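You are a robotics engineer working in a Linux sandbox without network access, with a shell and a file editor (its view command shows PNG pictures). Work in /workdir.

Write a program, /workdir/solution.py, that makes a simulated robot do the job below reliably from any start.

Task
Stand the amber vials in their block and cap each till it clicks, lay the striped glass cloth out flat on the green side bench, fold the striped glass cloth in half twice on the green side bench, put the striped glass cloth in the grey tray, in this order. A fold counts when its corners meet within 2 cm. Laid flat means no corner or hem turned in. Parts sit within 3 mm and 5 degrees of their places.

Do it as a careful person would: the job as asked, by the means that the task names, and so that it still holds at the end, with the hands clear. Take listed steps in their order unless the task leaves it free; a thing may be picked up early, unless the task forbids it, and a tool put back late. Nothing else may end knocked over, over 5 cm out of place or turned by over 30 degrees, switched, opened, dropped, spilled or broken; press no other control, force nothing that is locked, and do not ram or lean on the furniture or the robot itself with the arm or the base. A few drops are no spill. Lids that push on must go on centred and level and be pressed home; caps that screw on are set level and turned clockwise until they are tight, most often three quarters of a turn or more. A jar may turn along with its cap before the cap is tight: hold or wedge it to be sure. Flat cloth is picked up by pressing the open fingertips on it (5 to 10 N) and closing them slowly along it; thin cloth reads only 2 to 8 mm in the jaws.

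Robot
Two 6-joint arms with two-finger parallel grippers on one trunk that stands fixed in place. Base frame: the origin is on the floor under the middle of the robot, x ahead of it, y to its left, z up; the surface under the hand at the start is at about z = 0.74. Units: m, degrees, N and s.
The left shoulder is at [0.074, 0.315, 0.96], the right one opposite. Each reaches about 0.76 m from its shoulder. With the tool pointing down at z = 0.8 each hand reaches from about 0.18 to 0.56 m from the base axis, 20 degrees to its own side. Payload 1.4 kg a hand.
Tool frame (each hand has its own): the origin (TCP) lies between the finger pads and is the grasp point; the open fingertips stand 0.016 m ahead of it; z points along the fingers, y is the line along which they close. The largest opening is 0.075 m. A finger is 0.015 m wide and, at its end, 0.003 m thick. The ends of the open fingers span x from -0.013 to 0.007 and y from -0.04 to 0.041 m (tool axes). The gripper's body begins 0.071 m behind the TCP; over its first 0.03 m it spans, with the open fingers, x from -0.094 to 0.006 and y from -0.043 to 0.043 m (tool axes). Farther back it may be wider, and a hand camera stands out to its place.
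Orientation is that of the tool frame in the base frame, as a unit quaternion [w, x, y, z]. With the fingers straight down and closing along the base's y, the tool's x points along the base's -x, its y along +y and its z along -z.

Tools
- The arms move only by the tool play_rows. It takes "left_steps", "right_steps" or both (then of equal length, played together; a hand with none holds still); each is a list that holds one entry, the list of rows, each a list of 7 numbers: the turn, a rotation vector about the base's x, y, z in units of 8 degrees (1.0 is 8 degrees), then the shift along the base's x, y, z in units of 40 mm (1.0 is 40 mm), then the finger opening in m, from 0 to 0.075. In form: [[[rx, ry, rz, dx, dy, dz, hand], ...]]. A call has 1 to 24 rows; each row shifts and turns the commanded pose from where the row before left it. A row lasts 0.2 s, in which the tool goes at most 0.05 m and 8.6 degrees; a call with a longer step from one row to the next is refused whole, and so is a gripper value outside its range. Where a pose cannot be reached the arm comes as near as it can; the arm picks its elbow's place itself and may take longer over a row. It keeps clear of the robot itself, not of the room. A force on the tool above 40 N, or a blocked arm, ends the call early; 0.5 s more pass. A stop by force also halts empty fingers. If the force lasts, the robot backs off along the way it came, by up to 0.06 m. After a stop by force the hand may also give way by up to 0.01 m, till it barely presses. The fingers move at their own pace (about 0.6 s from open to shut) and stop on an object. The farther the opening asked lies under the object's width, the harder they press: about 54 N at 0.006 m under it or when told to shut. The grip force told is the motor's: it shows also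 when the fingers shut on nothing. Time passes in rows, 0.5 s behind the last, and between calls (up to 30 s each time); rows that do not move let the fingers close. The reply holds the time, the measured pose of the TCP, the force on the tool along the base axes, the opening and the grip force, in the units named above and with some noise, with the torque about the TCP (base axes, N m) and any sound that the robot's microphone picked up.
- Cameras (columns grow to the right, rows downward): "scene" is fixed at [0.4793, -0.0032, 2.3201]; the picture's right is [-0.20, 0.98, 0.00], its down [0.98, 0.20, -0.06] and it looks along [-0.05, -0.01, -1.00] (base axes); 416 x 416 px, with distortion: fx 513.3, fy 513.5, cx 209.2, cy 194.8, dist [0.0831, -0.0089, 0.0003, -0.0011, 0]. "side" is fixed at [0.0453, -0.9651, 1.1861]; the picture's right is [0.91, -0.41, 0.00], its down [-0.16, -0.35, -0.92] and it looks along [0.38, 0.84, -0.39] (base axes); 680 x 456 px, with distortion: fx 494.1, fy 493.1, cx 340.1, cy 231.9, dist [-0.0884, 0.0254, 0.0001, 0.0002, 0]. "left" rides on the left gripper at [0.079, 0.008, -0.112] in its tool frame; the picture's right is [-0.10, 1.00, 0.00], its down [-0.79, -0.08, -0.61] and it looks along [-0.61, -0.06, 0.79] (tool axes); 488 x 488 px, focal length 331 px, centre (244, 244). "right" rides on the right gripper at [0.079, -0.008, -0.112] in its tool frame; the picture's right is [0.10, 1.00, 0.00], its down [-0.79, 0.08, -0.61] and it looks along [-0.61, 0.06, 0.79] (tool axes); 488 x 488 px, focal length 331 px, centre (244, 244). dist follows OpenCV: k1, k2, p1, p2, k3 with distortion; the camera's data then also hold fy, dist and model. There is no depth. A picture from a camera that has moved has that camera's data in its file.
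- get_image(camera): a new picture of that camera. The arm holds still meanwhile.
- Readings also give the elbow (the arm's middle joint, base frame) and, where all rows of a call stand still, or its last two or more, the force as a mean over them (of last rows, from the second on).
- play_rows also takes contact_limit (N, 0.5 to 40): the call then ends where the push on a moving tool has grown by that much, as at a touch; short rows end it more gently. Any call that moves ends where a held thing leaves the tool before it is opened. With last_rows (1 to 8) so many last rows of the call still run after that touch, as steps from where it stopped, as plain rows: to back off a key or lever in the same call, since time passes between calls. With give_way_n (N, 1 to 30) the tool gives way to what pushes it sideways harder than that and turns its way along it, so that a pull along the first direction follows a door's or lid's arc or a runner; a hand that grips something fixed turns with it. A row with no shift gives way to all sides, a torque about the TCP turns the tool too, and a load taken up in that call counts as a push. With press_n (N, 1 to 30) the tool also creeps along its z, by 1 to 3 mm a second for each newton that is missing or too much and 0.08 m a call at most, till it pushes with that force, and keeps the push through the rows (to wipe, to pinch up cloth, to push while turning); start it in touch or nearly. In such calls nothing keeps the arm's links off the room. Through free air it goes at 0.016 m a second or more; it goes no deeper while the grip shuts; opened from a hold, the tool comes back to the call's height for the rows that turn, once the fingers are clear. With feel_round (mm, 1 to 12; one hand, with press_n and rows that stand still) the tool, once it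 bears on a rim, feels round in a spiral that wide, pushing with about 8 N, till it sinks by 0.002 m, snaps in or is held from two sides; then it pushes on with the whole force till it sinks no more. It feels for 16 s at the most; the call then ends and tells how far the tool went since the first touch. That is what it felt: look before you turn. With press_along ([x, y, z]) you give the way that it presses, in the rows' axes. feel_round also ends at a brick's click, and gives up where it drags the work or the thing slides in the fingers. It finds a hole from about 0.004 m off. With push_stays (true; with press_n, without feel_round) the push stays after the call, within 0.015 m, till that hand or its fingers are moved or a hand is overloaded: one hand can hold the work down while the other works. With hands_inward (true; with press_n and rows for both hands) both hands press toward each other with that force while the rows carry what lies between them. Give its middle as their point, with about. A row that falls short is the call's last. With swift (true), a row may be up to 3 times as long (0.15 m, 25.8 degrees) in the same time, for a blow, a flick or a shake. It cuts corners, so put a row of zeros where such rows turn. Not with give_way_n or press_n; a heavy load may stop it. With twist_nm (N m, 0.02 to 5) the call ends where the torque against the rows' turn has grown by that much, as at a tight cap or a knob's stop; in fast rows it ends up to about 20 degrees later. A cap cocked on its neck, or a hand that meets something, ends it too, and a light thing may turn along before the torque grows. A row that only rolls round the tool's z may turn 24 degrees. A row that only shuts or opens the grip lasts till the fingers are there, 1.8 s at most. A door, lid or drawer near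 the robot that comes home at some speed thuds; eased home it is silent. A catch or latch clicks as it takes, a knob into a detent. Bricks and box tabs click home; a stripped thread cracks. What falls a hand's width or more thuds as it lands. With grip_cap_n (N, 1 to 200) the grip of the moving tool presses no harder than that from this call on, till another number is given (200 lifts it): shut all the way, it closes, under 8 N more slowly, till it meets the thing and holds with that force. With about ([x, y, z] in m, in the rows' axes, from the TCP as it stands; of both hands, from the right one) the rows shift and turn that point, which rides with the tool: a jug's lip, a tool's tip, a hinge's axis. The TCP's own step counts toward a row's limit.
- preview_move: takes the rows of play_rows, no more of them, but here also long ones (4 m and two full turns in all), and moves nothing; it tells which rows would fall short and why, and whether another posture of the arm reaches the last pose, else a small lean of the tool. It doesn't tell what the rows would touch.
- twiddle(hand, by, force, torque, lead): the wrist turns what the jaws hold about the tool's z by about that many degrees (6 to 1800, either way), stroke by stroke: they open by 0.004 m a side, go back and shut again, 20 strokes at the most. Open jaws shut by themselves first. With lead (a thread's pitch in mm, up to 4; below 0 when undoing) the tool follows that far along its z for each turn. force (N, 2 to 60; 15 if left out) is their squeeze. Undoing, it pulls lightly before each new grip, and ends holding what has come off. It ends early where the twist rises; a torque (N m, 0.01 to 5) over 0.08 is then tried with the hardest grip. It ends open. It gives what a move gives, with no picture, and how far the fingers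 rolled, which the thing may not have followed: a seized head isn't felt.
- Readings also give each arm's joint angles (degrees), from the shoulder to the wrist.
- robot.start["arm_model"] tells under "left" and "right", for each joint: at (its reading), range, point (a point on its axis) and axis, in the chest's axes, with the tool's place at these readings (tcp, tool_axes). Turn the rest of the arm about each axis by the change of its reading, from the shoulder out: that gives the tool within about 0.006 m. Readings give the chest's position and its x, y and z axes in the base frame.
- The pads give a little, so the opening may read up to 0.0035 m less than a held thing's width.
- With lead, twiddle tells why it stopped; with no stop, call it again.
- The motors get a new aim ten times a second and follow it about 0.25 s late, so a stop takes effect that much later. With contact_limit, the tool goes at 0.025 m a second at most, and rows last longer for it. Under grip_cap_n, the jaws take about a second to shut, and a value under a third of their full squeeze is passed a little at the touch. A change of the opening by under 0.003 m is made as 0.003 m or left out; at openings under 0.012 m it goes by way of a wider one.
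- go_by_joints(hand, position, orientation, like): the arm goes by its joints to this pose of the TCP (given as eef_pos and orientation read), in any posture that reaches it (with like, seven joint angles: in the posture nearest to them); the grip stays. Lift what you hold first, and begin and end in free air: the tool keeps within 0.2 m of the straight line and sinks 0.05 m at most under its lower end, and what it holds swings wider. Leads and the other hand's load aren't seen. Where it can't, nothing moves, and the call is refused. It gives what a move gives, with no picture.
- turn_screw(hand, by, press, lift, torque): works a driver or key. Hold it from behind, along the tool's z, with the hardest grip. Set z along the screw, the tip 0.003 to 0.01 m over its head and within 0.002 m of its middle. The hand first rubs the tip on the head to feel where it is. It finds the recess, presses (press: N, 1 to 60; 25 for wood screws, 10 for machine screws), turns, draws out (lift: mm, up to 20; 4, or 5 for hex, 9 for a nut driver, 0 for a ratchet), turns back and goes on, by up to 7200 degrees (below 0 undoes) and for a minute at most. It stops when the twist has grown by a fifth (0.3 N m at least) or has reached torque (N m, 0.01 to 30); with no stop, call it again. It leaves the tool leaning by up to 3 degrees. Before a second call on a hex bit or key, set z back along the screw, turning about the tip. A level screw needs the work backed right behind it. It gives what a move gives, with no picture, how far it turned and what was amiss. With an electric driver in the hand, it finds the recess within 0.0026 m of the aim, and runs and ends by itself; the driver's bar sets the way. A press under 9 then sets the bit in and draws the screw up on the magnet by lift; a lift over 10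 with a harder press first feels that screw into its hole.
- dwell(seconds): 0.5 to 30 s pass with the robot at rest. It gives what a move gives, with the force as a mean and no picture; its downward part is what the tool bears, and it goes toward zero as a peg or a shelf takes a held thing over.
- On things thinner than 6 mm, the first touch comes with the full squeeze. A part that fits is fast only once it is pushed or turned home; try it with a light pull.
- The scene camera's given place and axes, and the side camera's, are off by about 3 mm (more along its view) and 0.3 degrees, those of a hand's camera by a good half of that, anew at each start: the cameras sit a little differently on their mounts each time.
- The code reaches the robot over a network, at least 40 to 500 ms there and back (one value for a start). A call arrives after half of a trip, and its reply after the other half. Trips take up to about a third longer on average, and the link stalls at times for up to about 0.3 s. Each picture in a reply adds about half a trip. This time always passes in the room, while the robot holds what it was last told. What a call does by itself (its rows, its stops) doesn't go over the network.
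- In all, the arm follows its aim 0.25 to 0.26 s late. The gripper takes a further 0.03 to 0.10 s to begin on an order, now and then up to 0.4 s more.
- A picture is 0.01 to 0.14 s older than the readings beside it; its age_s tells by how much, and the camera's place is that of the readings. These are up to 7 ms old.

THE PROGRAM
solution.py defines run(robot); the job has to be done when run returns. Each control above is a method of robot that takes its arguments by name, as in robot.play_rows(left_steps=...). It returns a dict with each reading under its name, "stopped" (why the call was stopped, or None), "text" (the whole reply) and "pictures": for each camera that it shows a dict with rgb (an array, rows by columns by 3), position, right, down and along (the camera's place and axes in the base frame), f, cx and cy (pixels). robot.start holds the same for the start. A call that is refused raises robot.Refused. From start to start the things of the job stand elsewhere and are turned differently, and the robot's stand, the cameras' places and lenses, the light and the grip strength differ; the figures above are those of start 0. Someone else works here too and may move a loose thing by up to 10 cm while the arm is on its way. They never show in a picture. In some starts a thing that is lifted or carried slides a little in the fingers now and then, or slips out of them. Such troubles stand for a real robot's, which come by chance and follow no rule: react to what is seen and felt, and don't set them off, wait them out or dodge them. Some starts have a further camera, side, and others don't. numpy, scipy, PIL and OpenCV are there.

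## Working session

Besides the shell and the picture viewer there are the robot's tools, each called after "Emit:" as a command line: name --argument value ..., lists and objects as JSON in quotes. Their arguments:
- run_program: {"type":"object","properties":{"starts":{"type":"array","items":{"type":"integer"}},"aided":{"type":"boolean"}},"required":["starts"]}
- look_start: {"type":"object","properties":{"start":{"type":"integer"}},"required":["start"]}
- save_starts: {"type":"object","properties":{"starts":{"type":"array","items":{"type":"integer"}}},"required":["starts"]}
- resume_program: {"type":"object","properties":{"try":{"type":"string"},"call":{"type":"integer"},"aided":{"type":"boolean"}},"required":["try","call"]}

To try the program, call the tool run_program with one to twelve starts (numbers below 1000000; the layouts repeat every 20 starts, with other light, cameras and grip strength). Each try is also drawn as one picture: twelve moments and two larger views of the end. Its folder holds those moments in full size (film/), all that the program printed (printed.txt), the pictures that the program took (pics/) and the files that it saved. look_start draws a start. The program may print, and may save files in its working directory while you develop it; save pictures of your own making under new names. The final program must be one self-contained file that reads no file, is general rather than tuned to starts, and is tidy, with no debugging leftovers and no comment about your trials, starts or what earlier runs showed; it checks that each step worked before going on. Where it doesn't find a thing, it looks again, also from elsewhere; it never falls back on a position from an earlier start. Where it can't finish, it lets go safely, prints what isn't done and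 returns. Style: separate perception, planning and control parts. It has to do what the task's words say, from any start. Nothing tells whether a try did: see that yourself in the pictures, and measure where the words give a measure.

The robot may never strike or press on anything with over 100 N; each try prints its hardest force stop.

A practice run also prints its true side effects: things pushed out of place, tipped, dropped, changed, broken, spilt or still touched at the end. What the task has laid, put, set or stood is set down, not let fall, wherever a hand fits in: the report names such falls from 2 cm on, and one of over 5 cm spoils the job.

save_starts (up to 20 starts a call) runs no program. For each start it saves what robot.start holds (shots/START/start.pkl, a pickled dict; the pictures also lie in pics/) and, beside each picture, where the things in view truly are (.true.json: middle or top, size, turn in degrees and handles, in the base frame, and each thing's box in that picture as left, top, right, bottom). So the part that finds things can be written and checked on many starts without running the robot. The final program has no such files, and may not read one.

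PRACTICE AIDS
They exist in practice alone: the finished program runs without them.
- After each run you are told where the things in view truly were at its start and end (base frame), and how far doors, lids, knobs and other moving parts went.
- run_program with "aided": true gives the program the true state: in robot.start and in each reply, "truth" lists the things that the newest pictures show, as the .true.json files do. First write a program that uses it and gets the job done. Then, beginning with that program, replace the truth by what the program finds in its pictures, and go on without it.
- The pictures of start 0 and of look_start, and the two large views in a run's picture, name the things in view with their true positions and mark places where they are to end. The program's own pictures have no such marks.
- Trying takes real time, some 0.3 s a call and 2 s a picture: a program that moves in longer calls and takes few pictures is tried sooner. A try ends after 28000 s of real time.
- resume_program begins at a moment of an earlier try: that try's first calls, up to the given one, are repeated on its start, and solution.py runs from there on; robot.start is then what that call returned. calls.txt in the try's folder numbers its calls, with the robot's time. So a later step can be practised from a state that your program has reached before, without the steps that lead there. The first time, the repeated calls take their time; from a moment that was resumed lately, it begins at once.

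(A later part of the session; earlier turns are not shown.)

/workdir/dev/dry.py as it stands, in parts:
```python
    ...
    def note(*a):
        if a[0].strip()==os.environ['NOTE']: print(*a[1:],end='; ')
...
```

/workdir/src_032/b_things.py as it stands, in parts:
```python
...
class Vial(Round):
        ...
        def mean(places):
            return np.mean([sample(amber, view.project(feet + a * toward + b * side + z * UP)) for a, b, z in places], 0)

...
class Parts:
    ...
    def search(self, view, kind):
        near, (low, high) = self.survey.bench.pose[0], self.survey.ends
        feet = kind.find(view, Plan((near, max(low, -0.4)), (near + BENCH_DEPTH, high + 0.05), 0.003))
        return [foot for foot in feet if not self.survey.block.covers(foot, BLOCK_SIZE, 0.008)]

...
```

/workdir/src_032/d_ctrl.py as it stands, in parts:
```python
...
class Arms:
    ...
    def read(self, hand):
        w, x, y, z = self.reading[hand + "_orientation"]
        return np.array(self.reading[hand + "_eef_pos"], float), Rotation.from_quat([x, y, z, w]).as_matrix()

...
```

```bash
cd /workdir; cat > dev/tr.py <<'E'
import re,sys,glob,numpy as np,cv2
def C(l): return np.array(eval(re.search(r'\[\[.*\]\]',l).group(0)),float)
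I=lambda v:str(np.round(v).astype(int).tolist()).replace(' ','')
rows=[]
for d in sorted(glob.glob('/workdir/runs/%s_start*'%sys.argv[1])):
    L=open(d+'/note.txt',errors='ignore').read().split('\n'); cur=None; last=None; k=0; row=[]
    for l in L:
        if l.startswith('TRIAL'): cur=dict(head=l[6:],b=last,op=None); k+=1
        if cur and l.startswith('  lifted'): cur['op']=float(re.findall(r'0\.\d+',l)[0])*1e3
        if cur and l.startswith('  offset'): cur['off']=l.split()[-1]
        if cur and l.startswith('T held'):
            n=int(l.split()[3]); im=cv2.imread(d+'/c%04d.jpg'%n); cv2.putText(im,'%s %s o%.1f'%(d[-3:],cur['head'],cur['op']),(4,18),0,.55,(0,255,255),2); row.append(im)
            if '[[' in l:
                T=C(l); b=cur['b']; o=np.argsort(b[:,1]); top,bot=o[:2],o[2:]; top=top[np.argsort(b[top,2])]
                print(d[-3:],k,cur['head'],'op %.1f'%cur['op'],'off',cur['off'],'before',I(b[top[0]]-b[top[1]]),I(b[bot[0]]-b[bot[1]]),'bottom moved',I((T[bot]-b[bot]).mean(0)[:2]),'outer',I(T[top[0]]-T[bot].mean(0)),'inner',I(T[top[1]]-T[bot].mean(0)))
            cur=None
        if l.startswith('T look') and '[[' in l: last=C(l)
    rows.append(np.hstack((row+[np.zeros((280,360,3),np.uint8)]*4)[:4]))
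for i in (0,1): cv2.imwrite('/workdir/dev/m%d.png'%i,np.vstack(rows[6*i:6*i+6]))
E
python3 dev/tr.py 033
```

```text
532 1 0.048 C 0.0 op 5.4 off 10.8 before [-5,-1,0] [-7,-26,6] bottom moved [0,-8] outer [-16,-24,40] inner [-1,-10,40]
532 2 0.072 B 0.0 op 5.9 off 8.5 before [5,3,-2] [-6,-25,6] bottom moved [0,-7] outer [-20,-70,24] inner [-32,-80,24]
532 3 0.06 A 0.0 op 8.4 off 1.0 before [12,6,-4] [-7,-26,6] bottom moved [-2,1] outer [-4,-42,28] inner [-32,-69,44]
532 4 0.072 C 0.0 op 4.9 off 0.0 before [8,29,-5] [-7,-26,6] bottom moved [0,0] outer [5,-26,30] inner [-18,-81,18]
533 1 0.072 B 0.0 op 3.4 off 12.5 before [-2,4,-9] [-6,-14,3] bottom moved [2,-14] outer [-8,-46,7] inner [2,-50,25]
533 2 0.048 C 0.0 op 3.8 off -2.5 before [-12,33,-8] [-5,-13,4] bottom moved [0,4] outer [-20,-26,9] inner [-8,-40,28]
534 1 0.06 C 0.015 op 3.8 off 13.0 before [-4,1,-1] [7,-6,12] bottom moved [2,-12] outer [-11,-40,32] inner [0,-34,23]
534 2 0.072 A 0.015 op 3.8 off 0.3 before [-3,-1,-1] [6,-5,13] bottom moved [0,2] outer [-16,-69,22] inner [-6,-60,16]
534 3 0.048 B 0.015 op 6.1 off -0.7 before [-3,-3,0] [7,-5,13] bottom moved [0,3] outer [-8,-40,28] inner [-6,-30,34]
535 1 0.072 C 0.015 op 4.9 off 13.0 before [11,-1,0] [-7,-1,0] bottom moved [0,-10] outer [0,-66,28] inner [-20,-69,30]
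535 2 0.06 A 0.0 op 5.2 off 0.5 before [15,-3,0] [-7,-2,0] bottom moved [2,1] outer [-5,-56,17] inner [-23,-59,21]
535 3 0.048 B 0.0 op 4.1 off 0.0 before [-18,-1,0] [-7,-2,0] bottom moved [0,3] outer [-22,-59,17] inner [-6,-48,14]
535 4 0.06 C 0.0 op 4.9 off 0.5 before [-14,-1,0] [-6,-2,0] bottom moved [0,1] outer [-11,-63,22] inner [-1,-61,20]
536 1 0.048 B 0.015 op 3.4 off 9.5 before [1,-4,-7] [4,-3,11] bottom moved [2,-9] outer [-18,-28,32] inner [0,-18,26]
536 2 0.072 C 0.0 op 4.6 off 9.5 before [-9,1,-2] [4,-3,11] bottom moved [2,-9] outer [-27,-58,32] inner [-14,-60,12]
536 3 0.06 C 0.015 op 4.7 off 0.0 before [-11,-8,-3] [3,-3,11] bottom moved [0,2] outer [-10,-44,16] inner [5,-40,22]
536 4 0.072 A 0.0 op 5.9 off 1.0 before [-23,-5,-8] [3,-3,11] bottom moved [0,1] outer [-10,-48,20] inner [2,-42,23]
537 1 0.048 C 0.015 op 2.2 off 7.0 before [-18,19,-4] [6,-8,-1] bottom moved [4,-6] outer [-42,-48,8] inner [-6,-30,18]
537 2 0.06 A 0.0 op 4.0 off 4.5 before [-32,23,-2] [6,-9,-1] bottom moved [1,-3] outer [-36,-48,16] inner [-16,-20,4]
537 3 0.072 B 0.015 op 4.3 off 1.5 before [27,-14,0] [5,-7,-1] bottom moved [0,4] outer [-16,-60,22] inner [-35,-62,20]
538 1 0.048 A 0.015 op 3.6 off 10.5 before [-8,1,-2] [-2,-8,17] bottom moved [0,-9] outer [-35,-12,29] inner [-9,12,18]
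538 2 0.072 B 0.0 op 2.8 off 4.0 before [14,1,-3] [-3,-8,17] bottom moved [2,-2] outer [-6,-26,6] inner [-25,-56,30]
538 3 0.06 C 0.0 op 3.5 off -0.5 before [26,39,-2] [-3,-7,18] bottom moved [0,0] outer [-4,-14,12] inner [-20,-57,24]
538 4 0.048 B 0.015 op 4.3 off -0.5 before [21,34,-2] [-3,-7,18] bottom moved [2,2] outer [-3,-16,16] inner [-27,-38,26]
539 1 0.072 C 0.0 op 3.2 off 9.0 before [-4,-1,-1] [-4,-3,12] bottom moved [4,-8] outer [-6,-66,28] inner [2,-62,18]
539 2 0.048 B 0.015 op 3.6 off 0.0 before [-4,-2,-1] [-4,-1,12] bottom moved [6,6] outer [-6,-44,28] inner [-2,-33,24]
539 3 0.06 C 0.015 op 4.4 off -0.5 before [4,19,-2] [-3,-1,12] bottom moved [2,0] outer [-6,-42,9] inner [-12,-44,24]
540 1 0.06 B 0.015 op 3.6 off 7.5 before [-3,-1,0] [-5,0,-8] bottom moved [0,-3] outer [-11,-42,33] inner [6,-39,19]
540 2 0.072 B 0.015 op 3.6 off 2.0 before [4,2,-1] [-5,-1,-9] bottom moved [-5,5] outer [8,-38,6] inner [-12,-88,30]
541 1 0.048 C 0.0 op 6.2 off 10.5 before [-16,5,-3] [-3,-1,-2] bottom moved [0,-8] outer [-14,-29,31] inner [-2,-27,32]
541 2 0.06 A 0.0 op 3.5 off 1.5 before [-9,-2,0] [-3,-1,-2] bottom moved [-1,1] outer [-36,-66,32] inner [-2,-20,32]
541 3 0.072 B 0.0 op 3.1 off 1.5 before [17,7,-9] [-3,-1,-2] bottom moved [-1,0] outer [4,-51,16] inner [-20,-65,37]
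542 1 0.072 B 0.015 op 3.7 off 10.0 before [-4,-1,0] [-4,-3,-2] bottom moved [4,-11] outer [-4,-56,32] inner [-6,-32,32]
542 2 0.06 A 0.015 op 3.4 off 0.0 before [-4,-1,-1] [-5,-3,-3] bottom moved [0,3] outer [-12,-48,26] inner [-5,-44,26]
543 1 0.06 B 0.0 op 6.5 off 7.5 before [-3,-1,-6] [6,-2,6] bottom moved [2,-6] outer [-3,-56,27] inner [2,-44,28]
543 2 0.048 C 0.015 op 4.2 off -1.5 before [-3,-2,-2] [6,-2,6] bottom moved [2,2] outer [-6,-42,27] inner [0,-34,28]
543 3 0.072 A 0.0 op 3.0 off 0.5 before [-3,-3,-1] [7,-1,5] bottom moved [1,0] outer [-20,-84,20] inner [-4,-64,28]
543 4 0.06 B 0.015 op 3.4 off 0.0 before [-16,-26,-4] [6,-1,5] bottom moved [0,1] outer [-25,-62,33] inner [5,-44,34]
```

View /workdir/dev/m0.png

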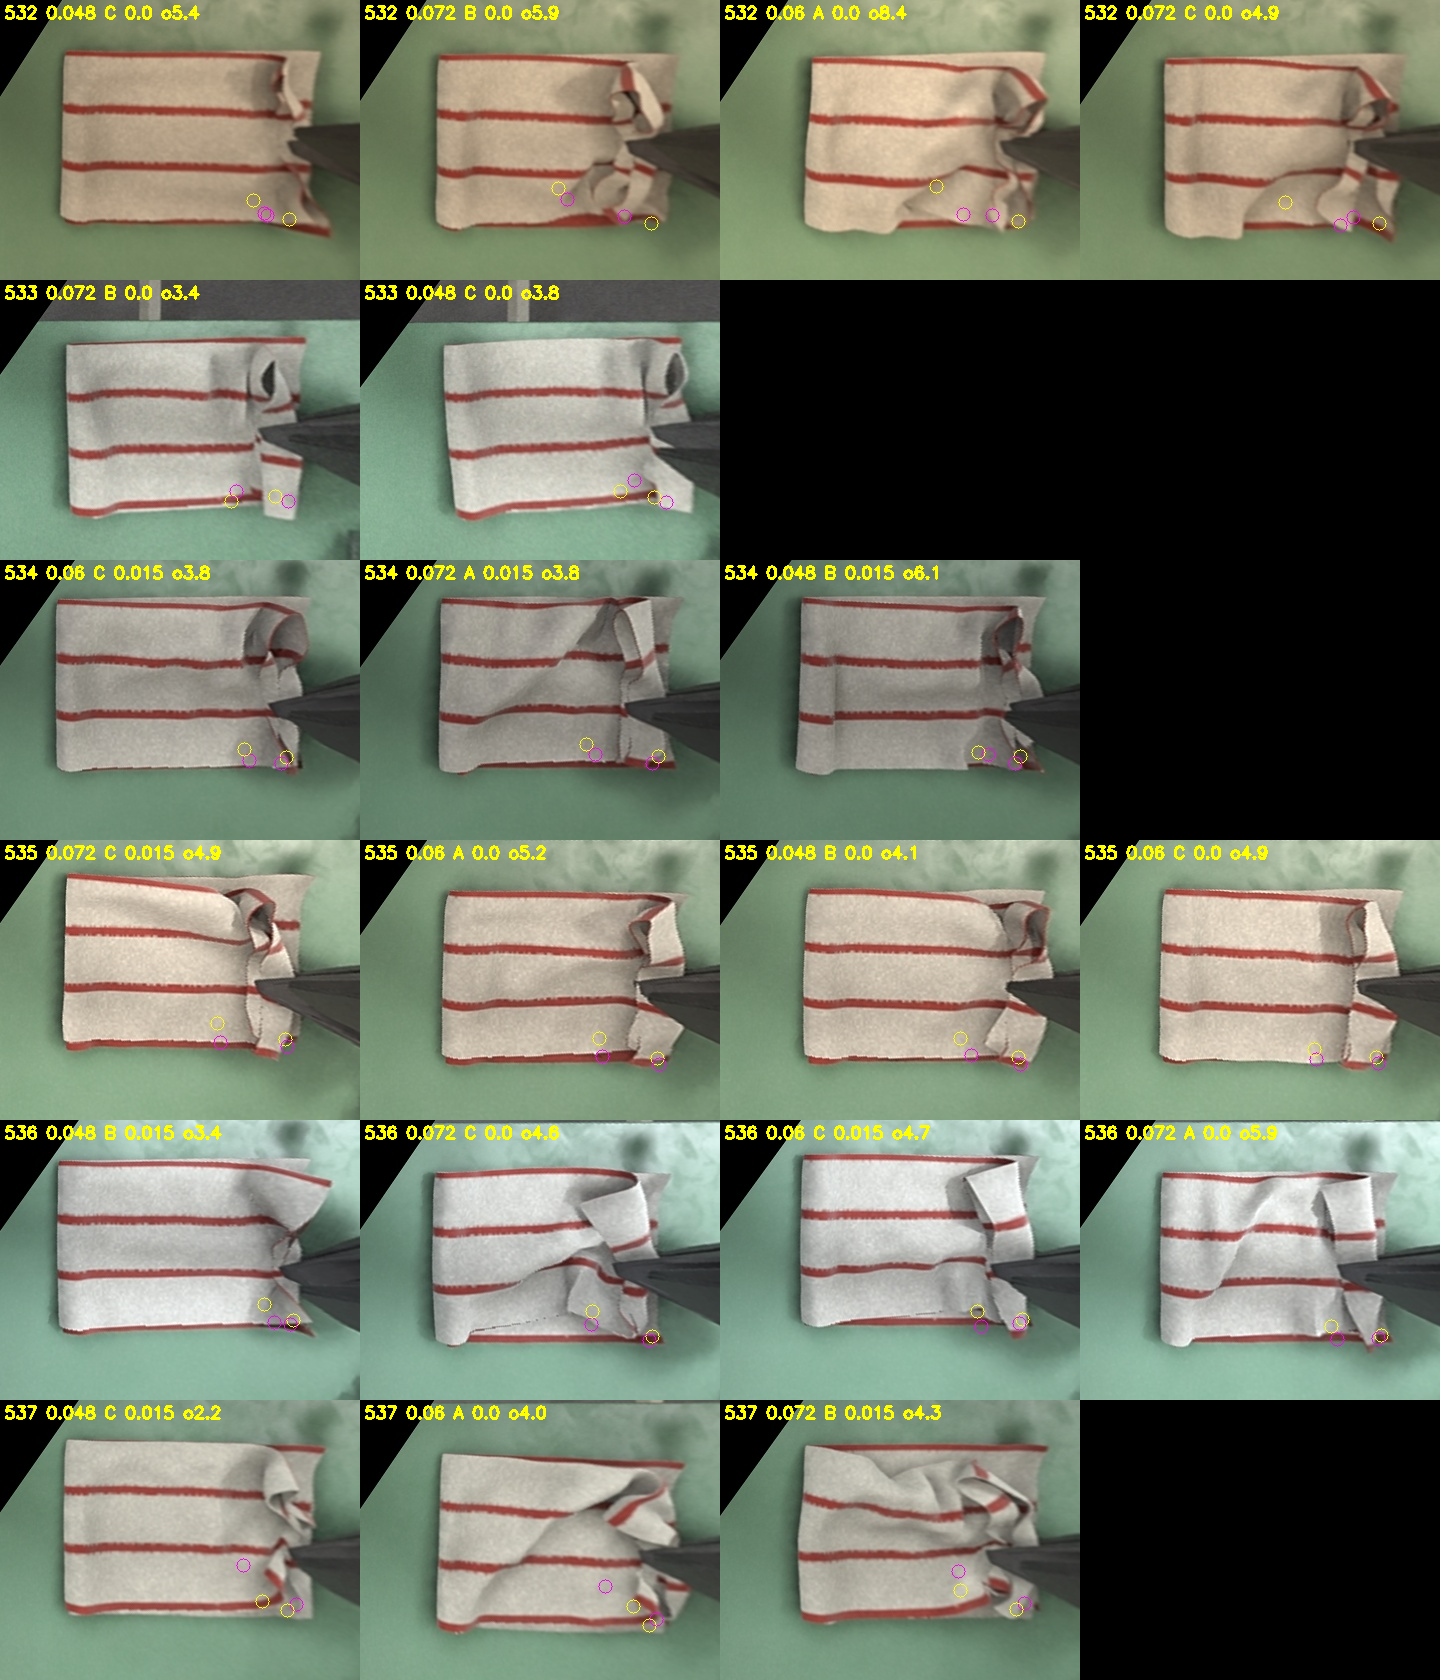

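View /workdir/dev/m1.png

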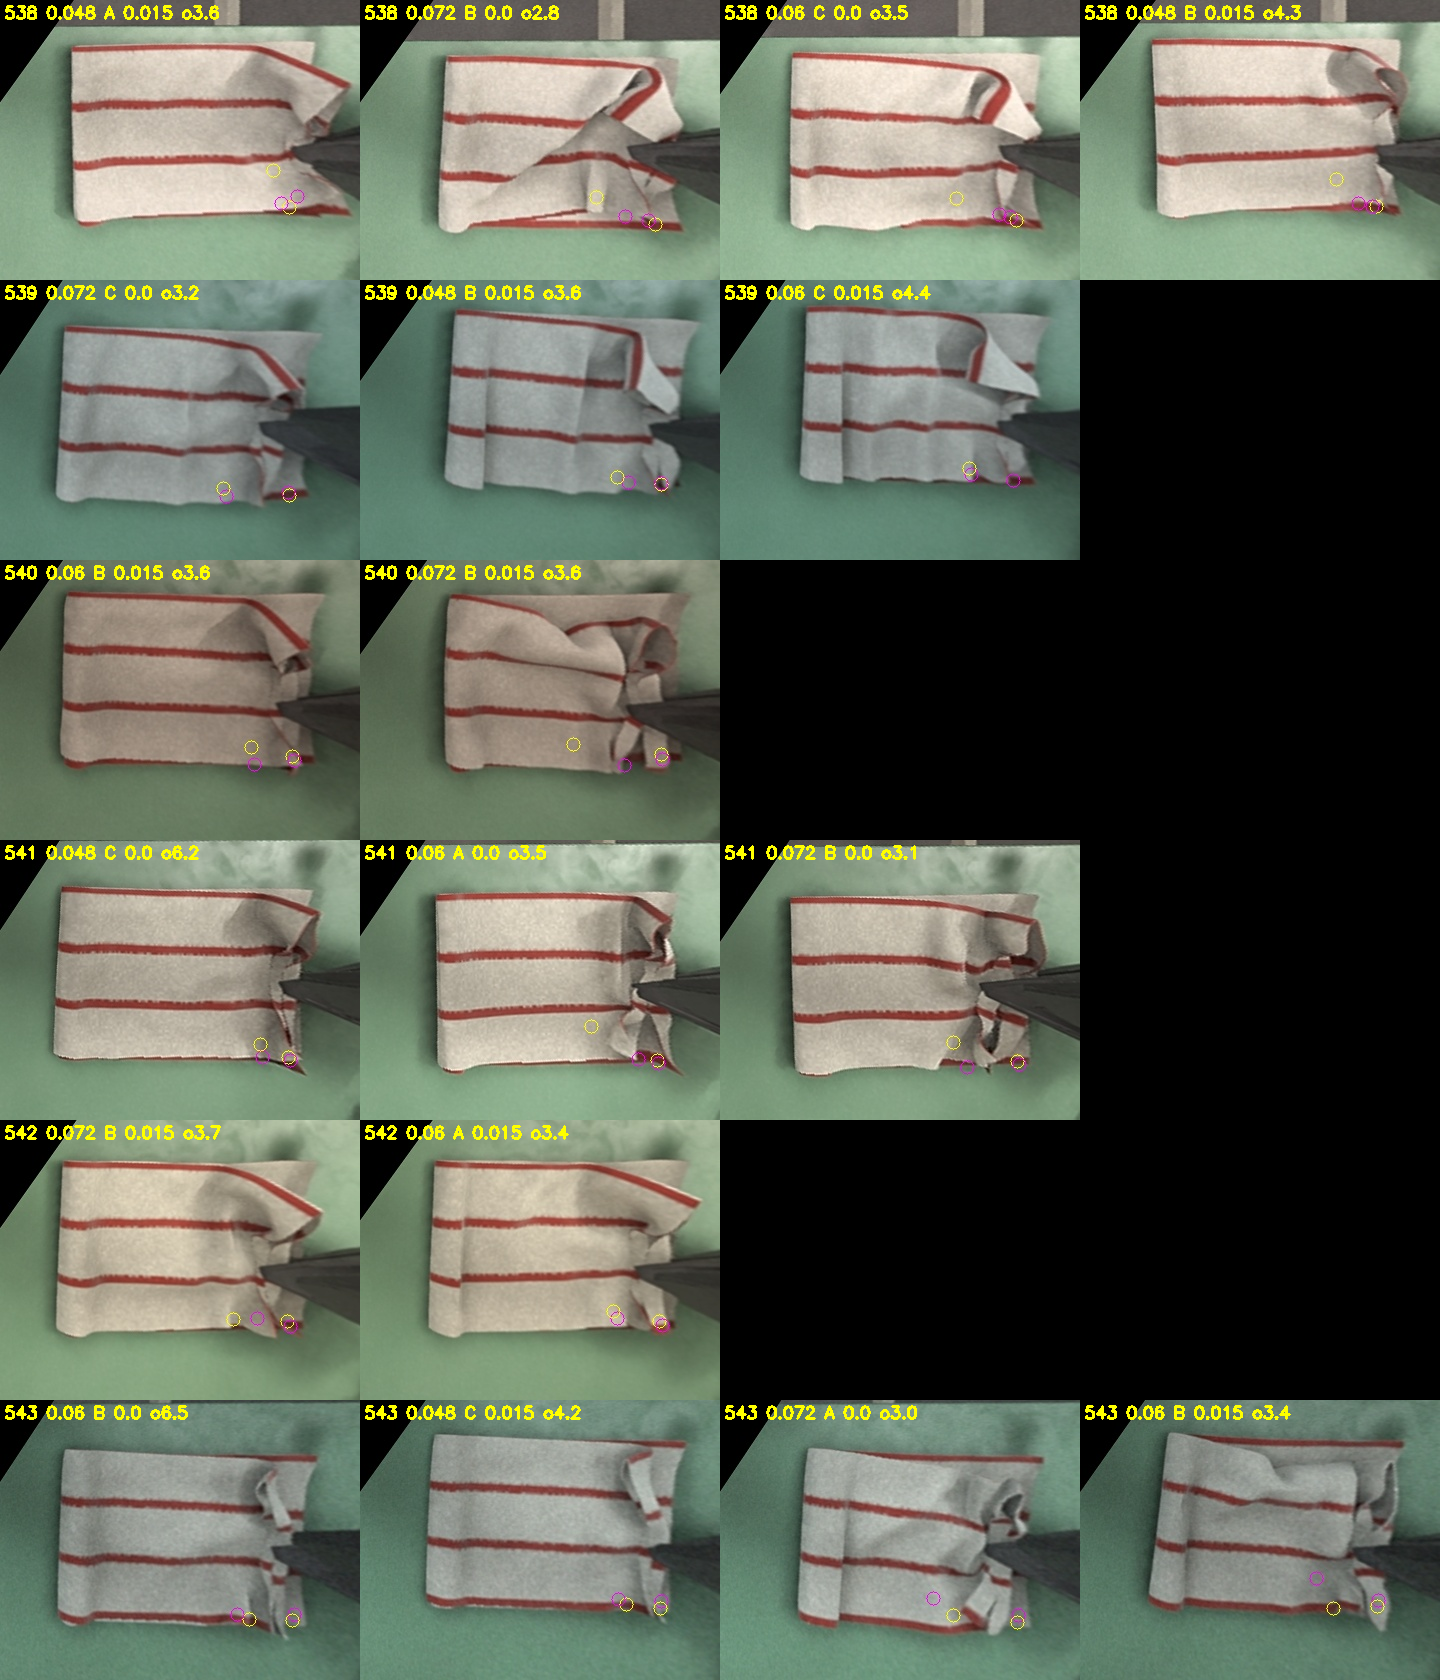

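```bash
cd /workdir; cat > dev/ms.py <<'E'
import cv2,numpy as np,sys
run,cols,sc=sys.argv[1],int(sys.argv[2]),float(sys.argv[3])
ims=[cv2.resize(cv2.imread('/workdir/runs/%s_start%s/m%04d.jpg'%(run,a.split(':')[0],int(n)))[40:460,50:600],None,fx=sc,fy=sc,interpolation=cv2.INTER_AREA) for a in sys.argv[4:] for n in a.split(':')[1:]]
for im,t in zip(ims,[a.split(':')[0]+':'+n for a in sys.argv[4:] for n in a.split(':')[1:]]): cv2.putText(im,t,(4,16),0,.5,(0,255,255),2)
ims+=[ims[0]*0]*(-len(ims)%cols)
cv2.imwrite('/workdir/dev/m0.png',np.vstack([np.hstack(ims[i:i+cols]) for i in range(0,len(ims),cols)]))
E
python3 dev/ms.py 033 4 .72 534:658:678:710:746 538:693:713:738:774 539:703:723:748:787 541:552:574:695:728 543:393:495:516:544; grep -h "^T look" runs/033_start53[489]/note.txt | grep -E "# (658|678|693|713|703|723) " | cut -c1-200
```

```text
T look # 658 t None [[290,-218,747],[618,-205,753],[628,252,741],[309,255,741]] 0.97 top 0.753 d01,32,03,12,02,13 328 319 473 457 578 554
T look # 678 t None [[444,-142,743],[446,-125,760],[453,339,744],[450,335,742]] 0.49 top 0.77 d01,32,03,12,02,13 24 5 477 464 481 460
T look # 693 t None [[628,-236,748],[313,-215,741],[319,250,751],[643,231,741]] 0.96 top 0.757 d01,32,03,12,02,13 315 324 467 465 575 554
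T look # 713 t None [[444,-148,750],[467,-135,746],[474,335,744],[475,321,749]] 0.51 top 0.758 d01,32,03,12,02,13 26 14 470 470 483 456
T look # 703 t None [[616,-216,746],[290,-218,741],[289,256,743],[612,249,748]] 0.96 top 0.751 d01,32,03,12,02,13 326 323 465 474 574 567
T look # 723 t None [[455,-126,755],[436,-130,755],[454,341,741],[437,342,750]] 0.51 top 0.764 d01,32,03,12,02,13 19 19 468 471 467 472
```

View /workdir/dev/m0.png

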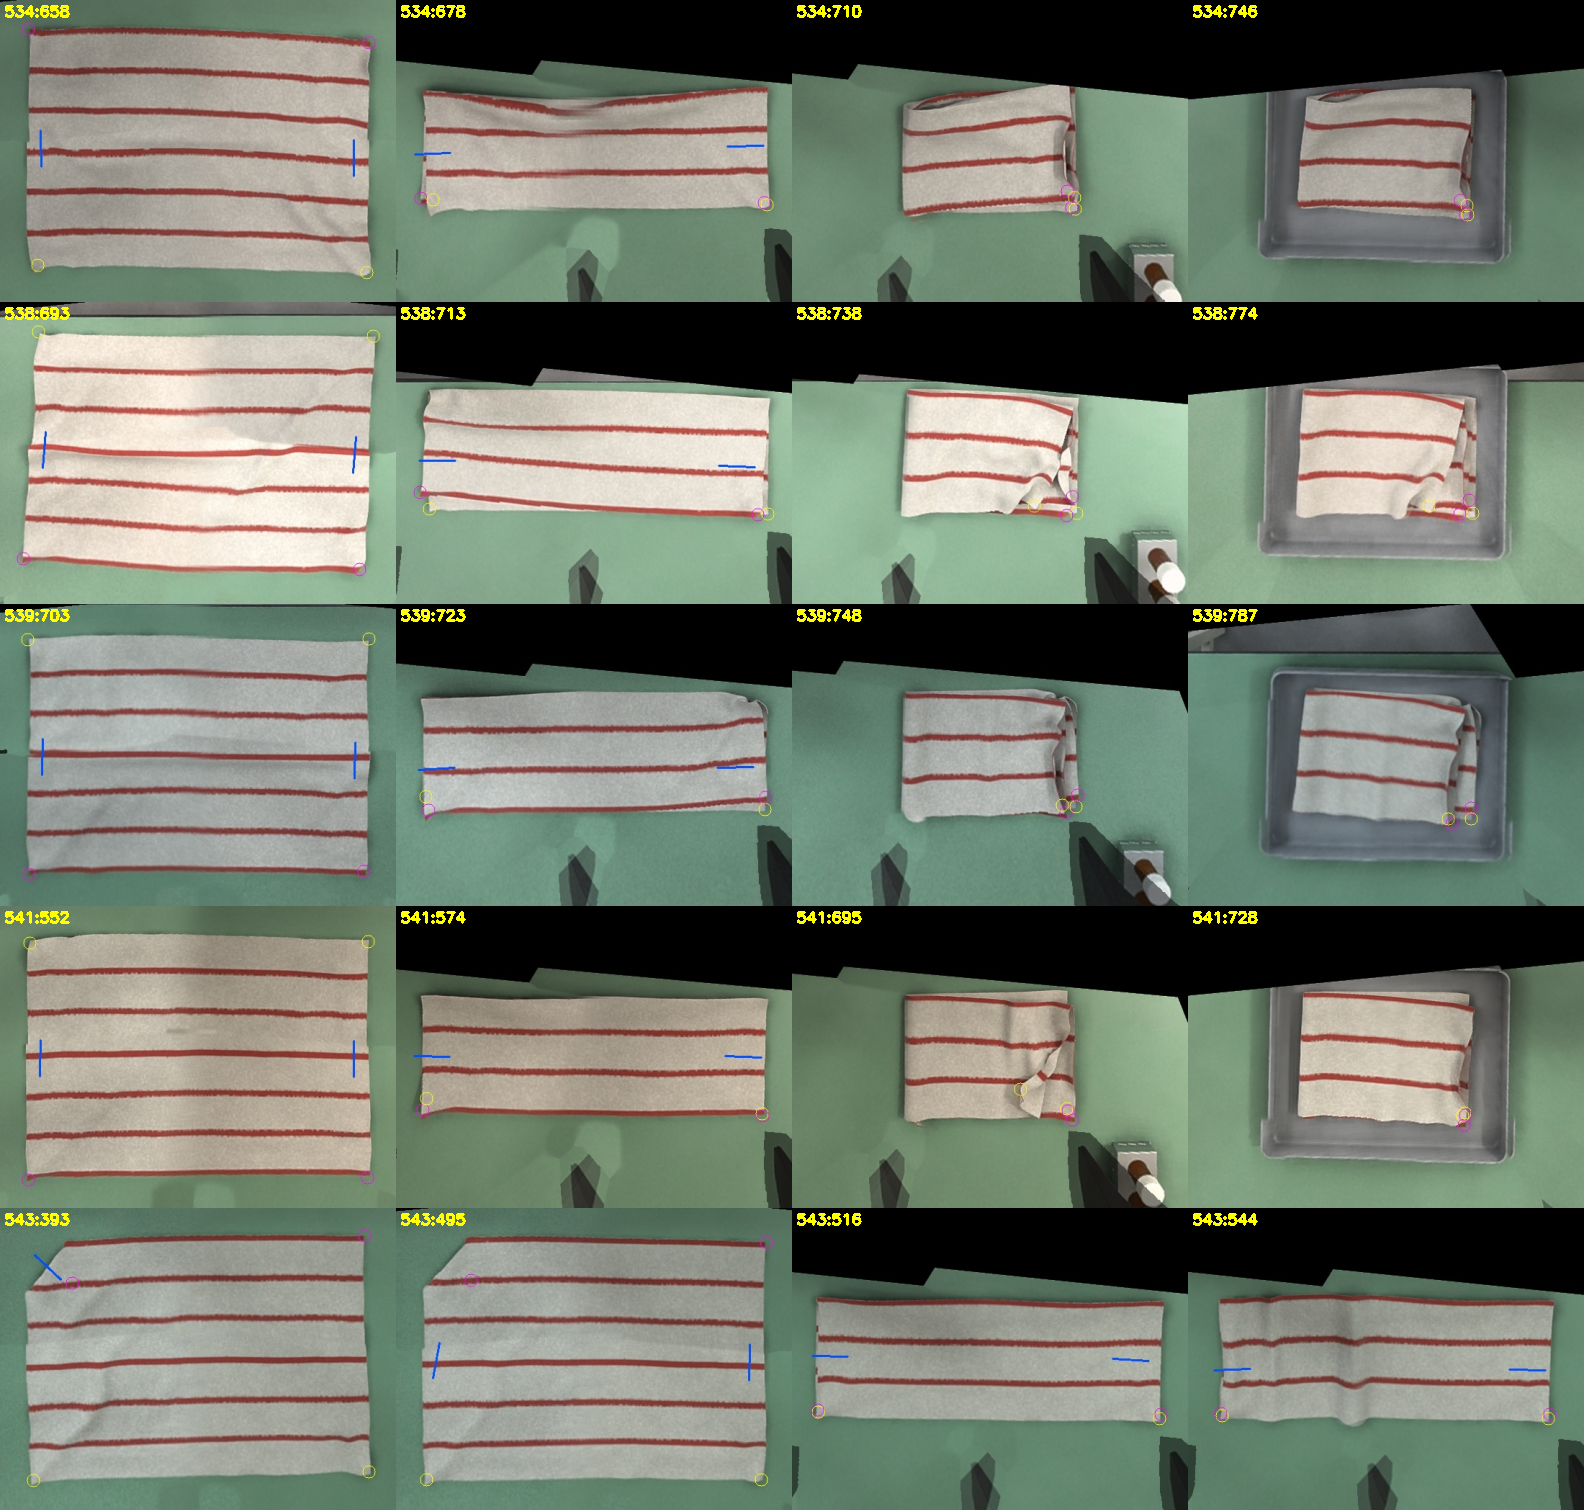

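```bash
cd /workdir; for s in 532 540 543 538 534 536; do echo $s $(ls runs/033_start$s | grep '^m0' | head -6 | sed 's/m0*//; s/.jpg//' | tr '\n' ':'); done > /tmp/l.txt; cat /tmp/l.txt; python3 dev/ms.py 033 6 .5 $(sed 's/ /:/; s/:$//' /tmp/l.txt); grep -n "OPT = " src_031/e_ucloth.py | cut -c1-200; for s in 532 540 543 538 534 536 539 542; do grep -m3 -h "lifted" runs/033_start$s/note.txt | tr '\n' ' '; echo; done
```

```text
532 269:284:309:336:364:384:
540 304:321:337:362:389:418:
543 325:342:365:393:412:429:
538 286:302:326:350:379:406:
534 291:306:332:356:386:416:
536 279:295:319:343:371:396:
7:OPT = dict(nip=0.048, margin=0.01, press=13.0, path=((.25, .076, 25), (.5, .12, 60), (.72, .1, 85), (.92, .045, 62), (1, .011, 55)), ahead=0.02, rise=0.012, depth=0.02, full=0.5, bias=0.007, over=0.
  lifted ('l', 0.0019)   lifted ('r', 0.0022)   lifted ('r', 0.0022) 
  lifted ('l', 0.002)   lifted ('r', 0.0)   lifted ('r', 0.0026) 
  lifted ('r', 0.0023)   lifted ('l', 0.0019)   lifted ('r', 0.0023) 
  lifted ('l', 0.002)   lifted ('r', 0.0021)   lifted ('r', 0.0024) 
  lifted ('r', 0.0022)   lifted ('l', 0.0019)   lifted ('r', 0.0026) 
  lifted ('r', 0.0021)   lifted ('l', 0.0021)   lifted ('r', 0.0025) 
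  lifted ('l', 0.0024)   lifted ('r', 0.0012)   lifted ('r', 0.0024) 
  lifted ('l', 0.0019)   lifted ('r', 0.0019)   lifted ('r', 0.0025) 
```

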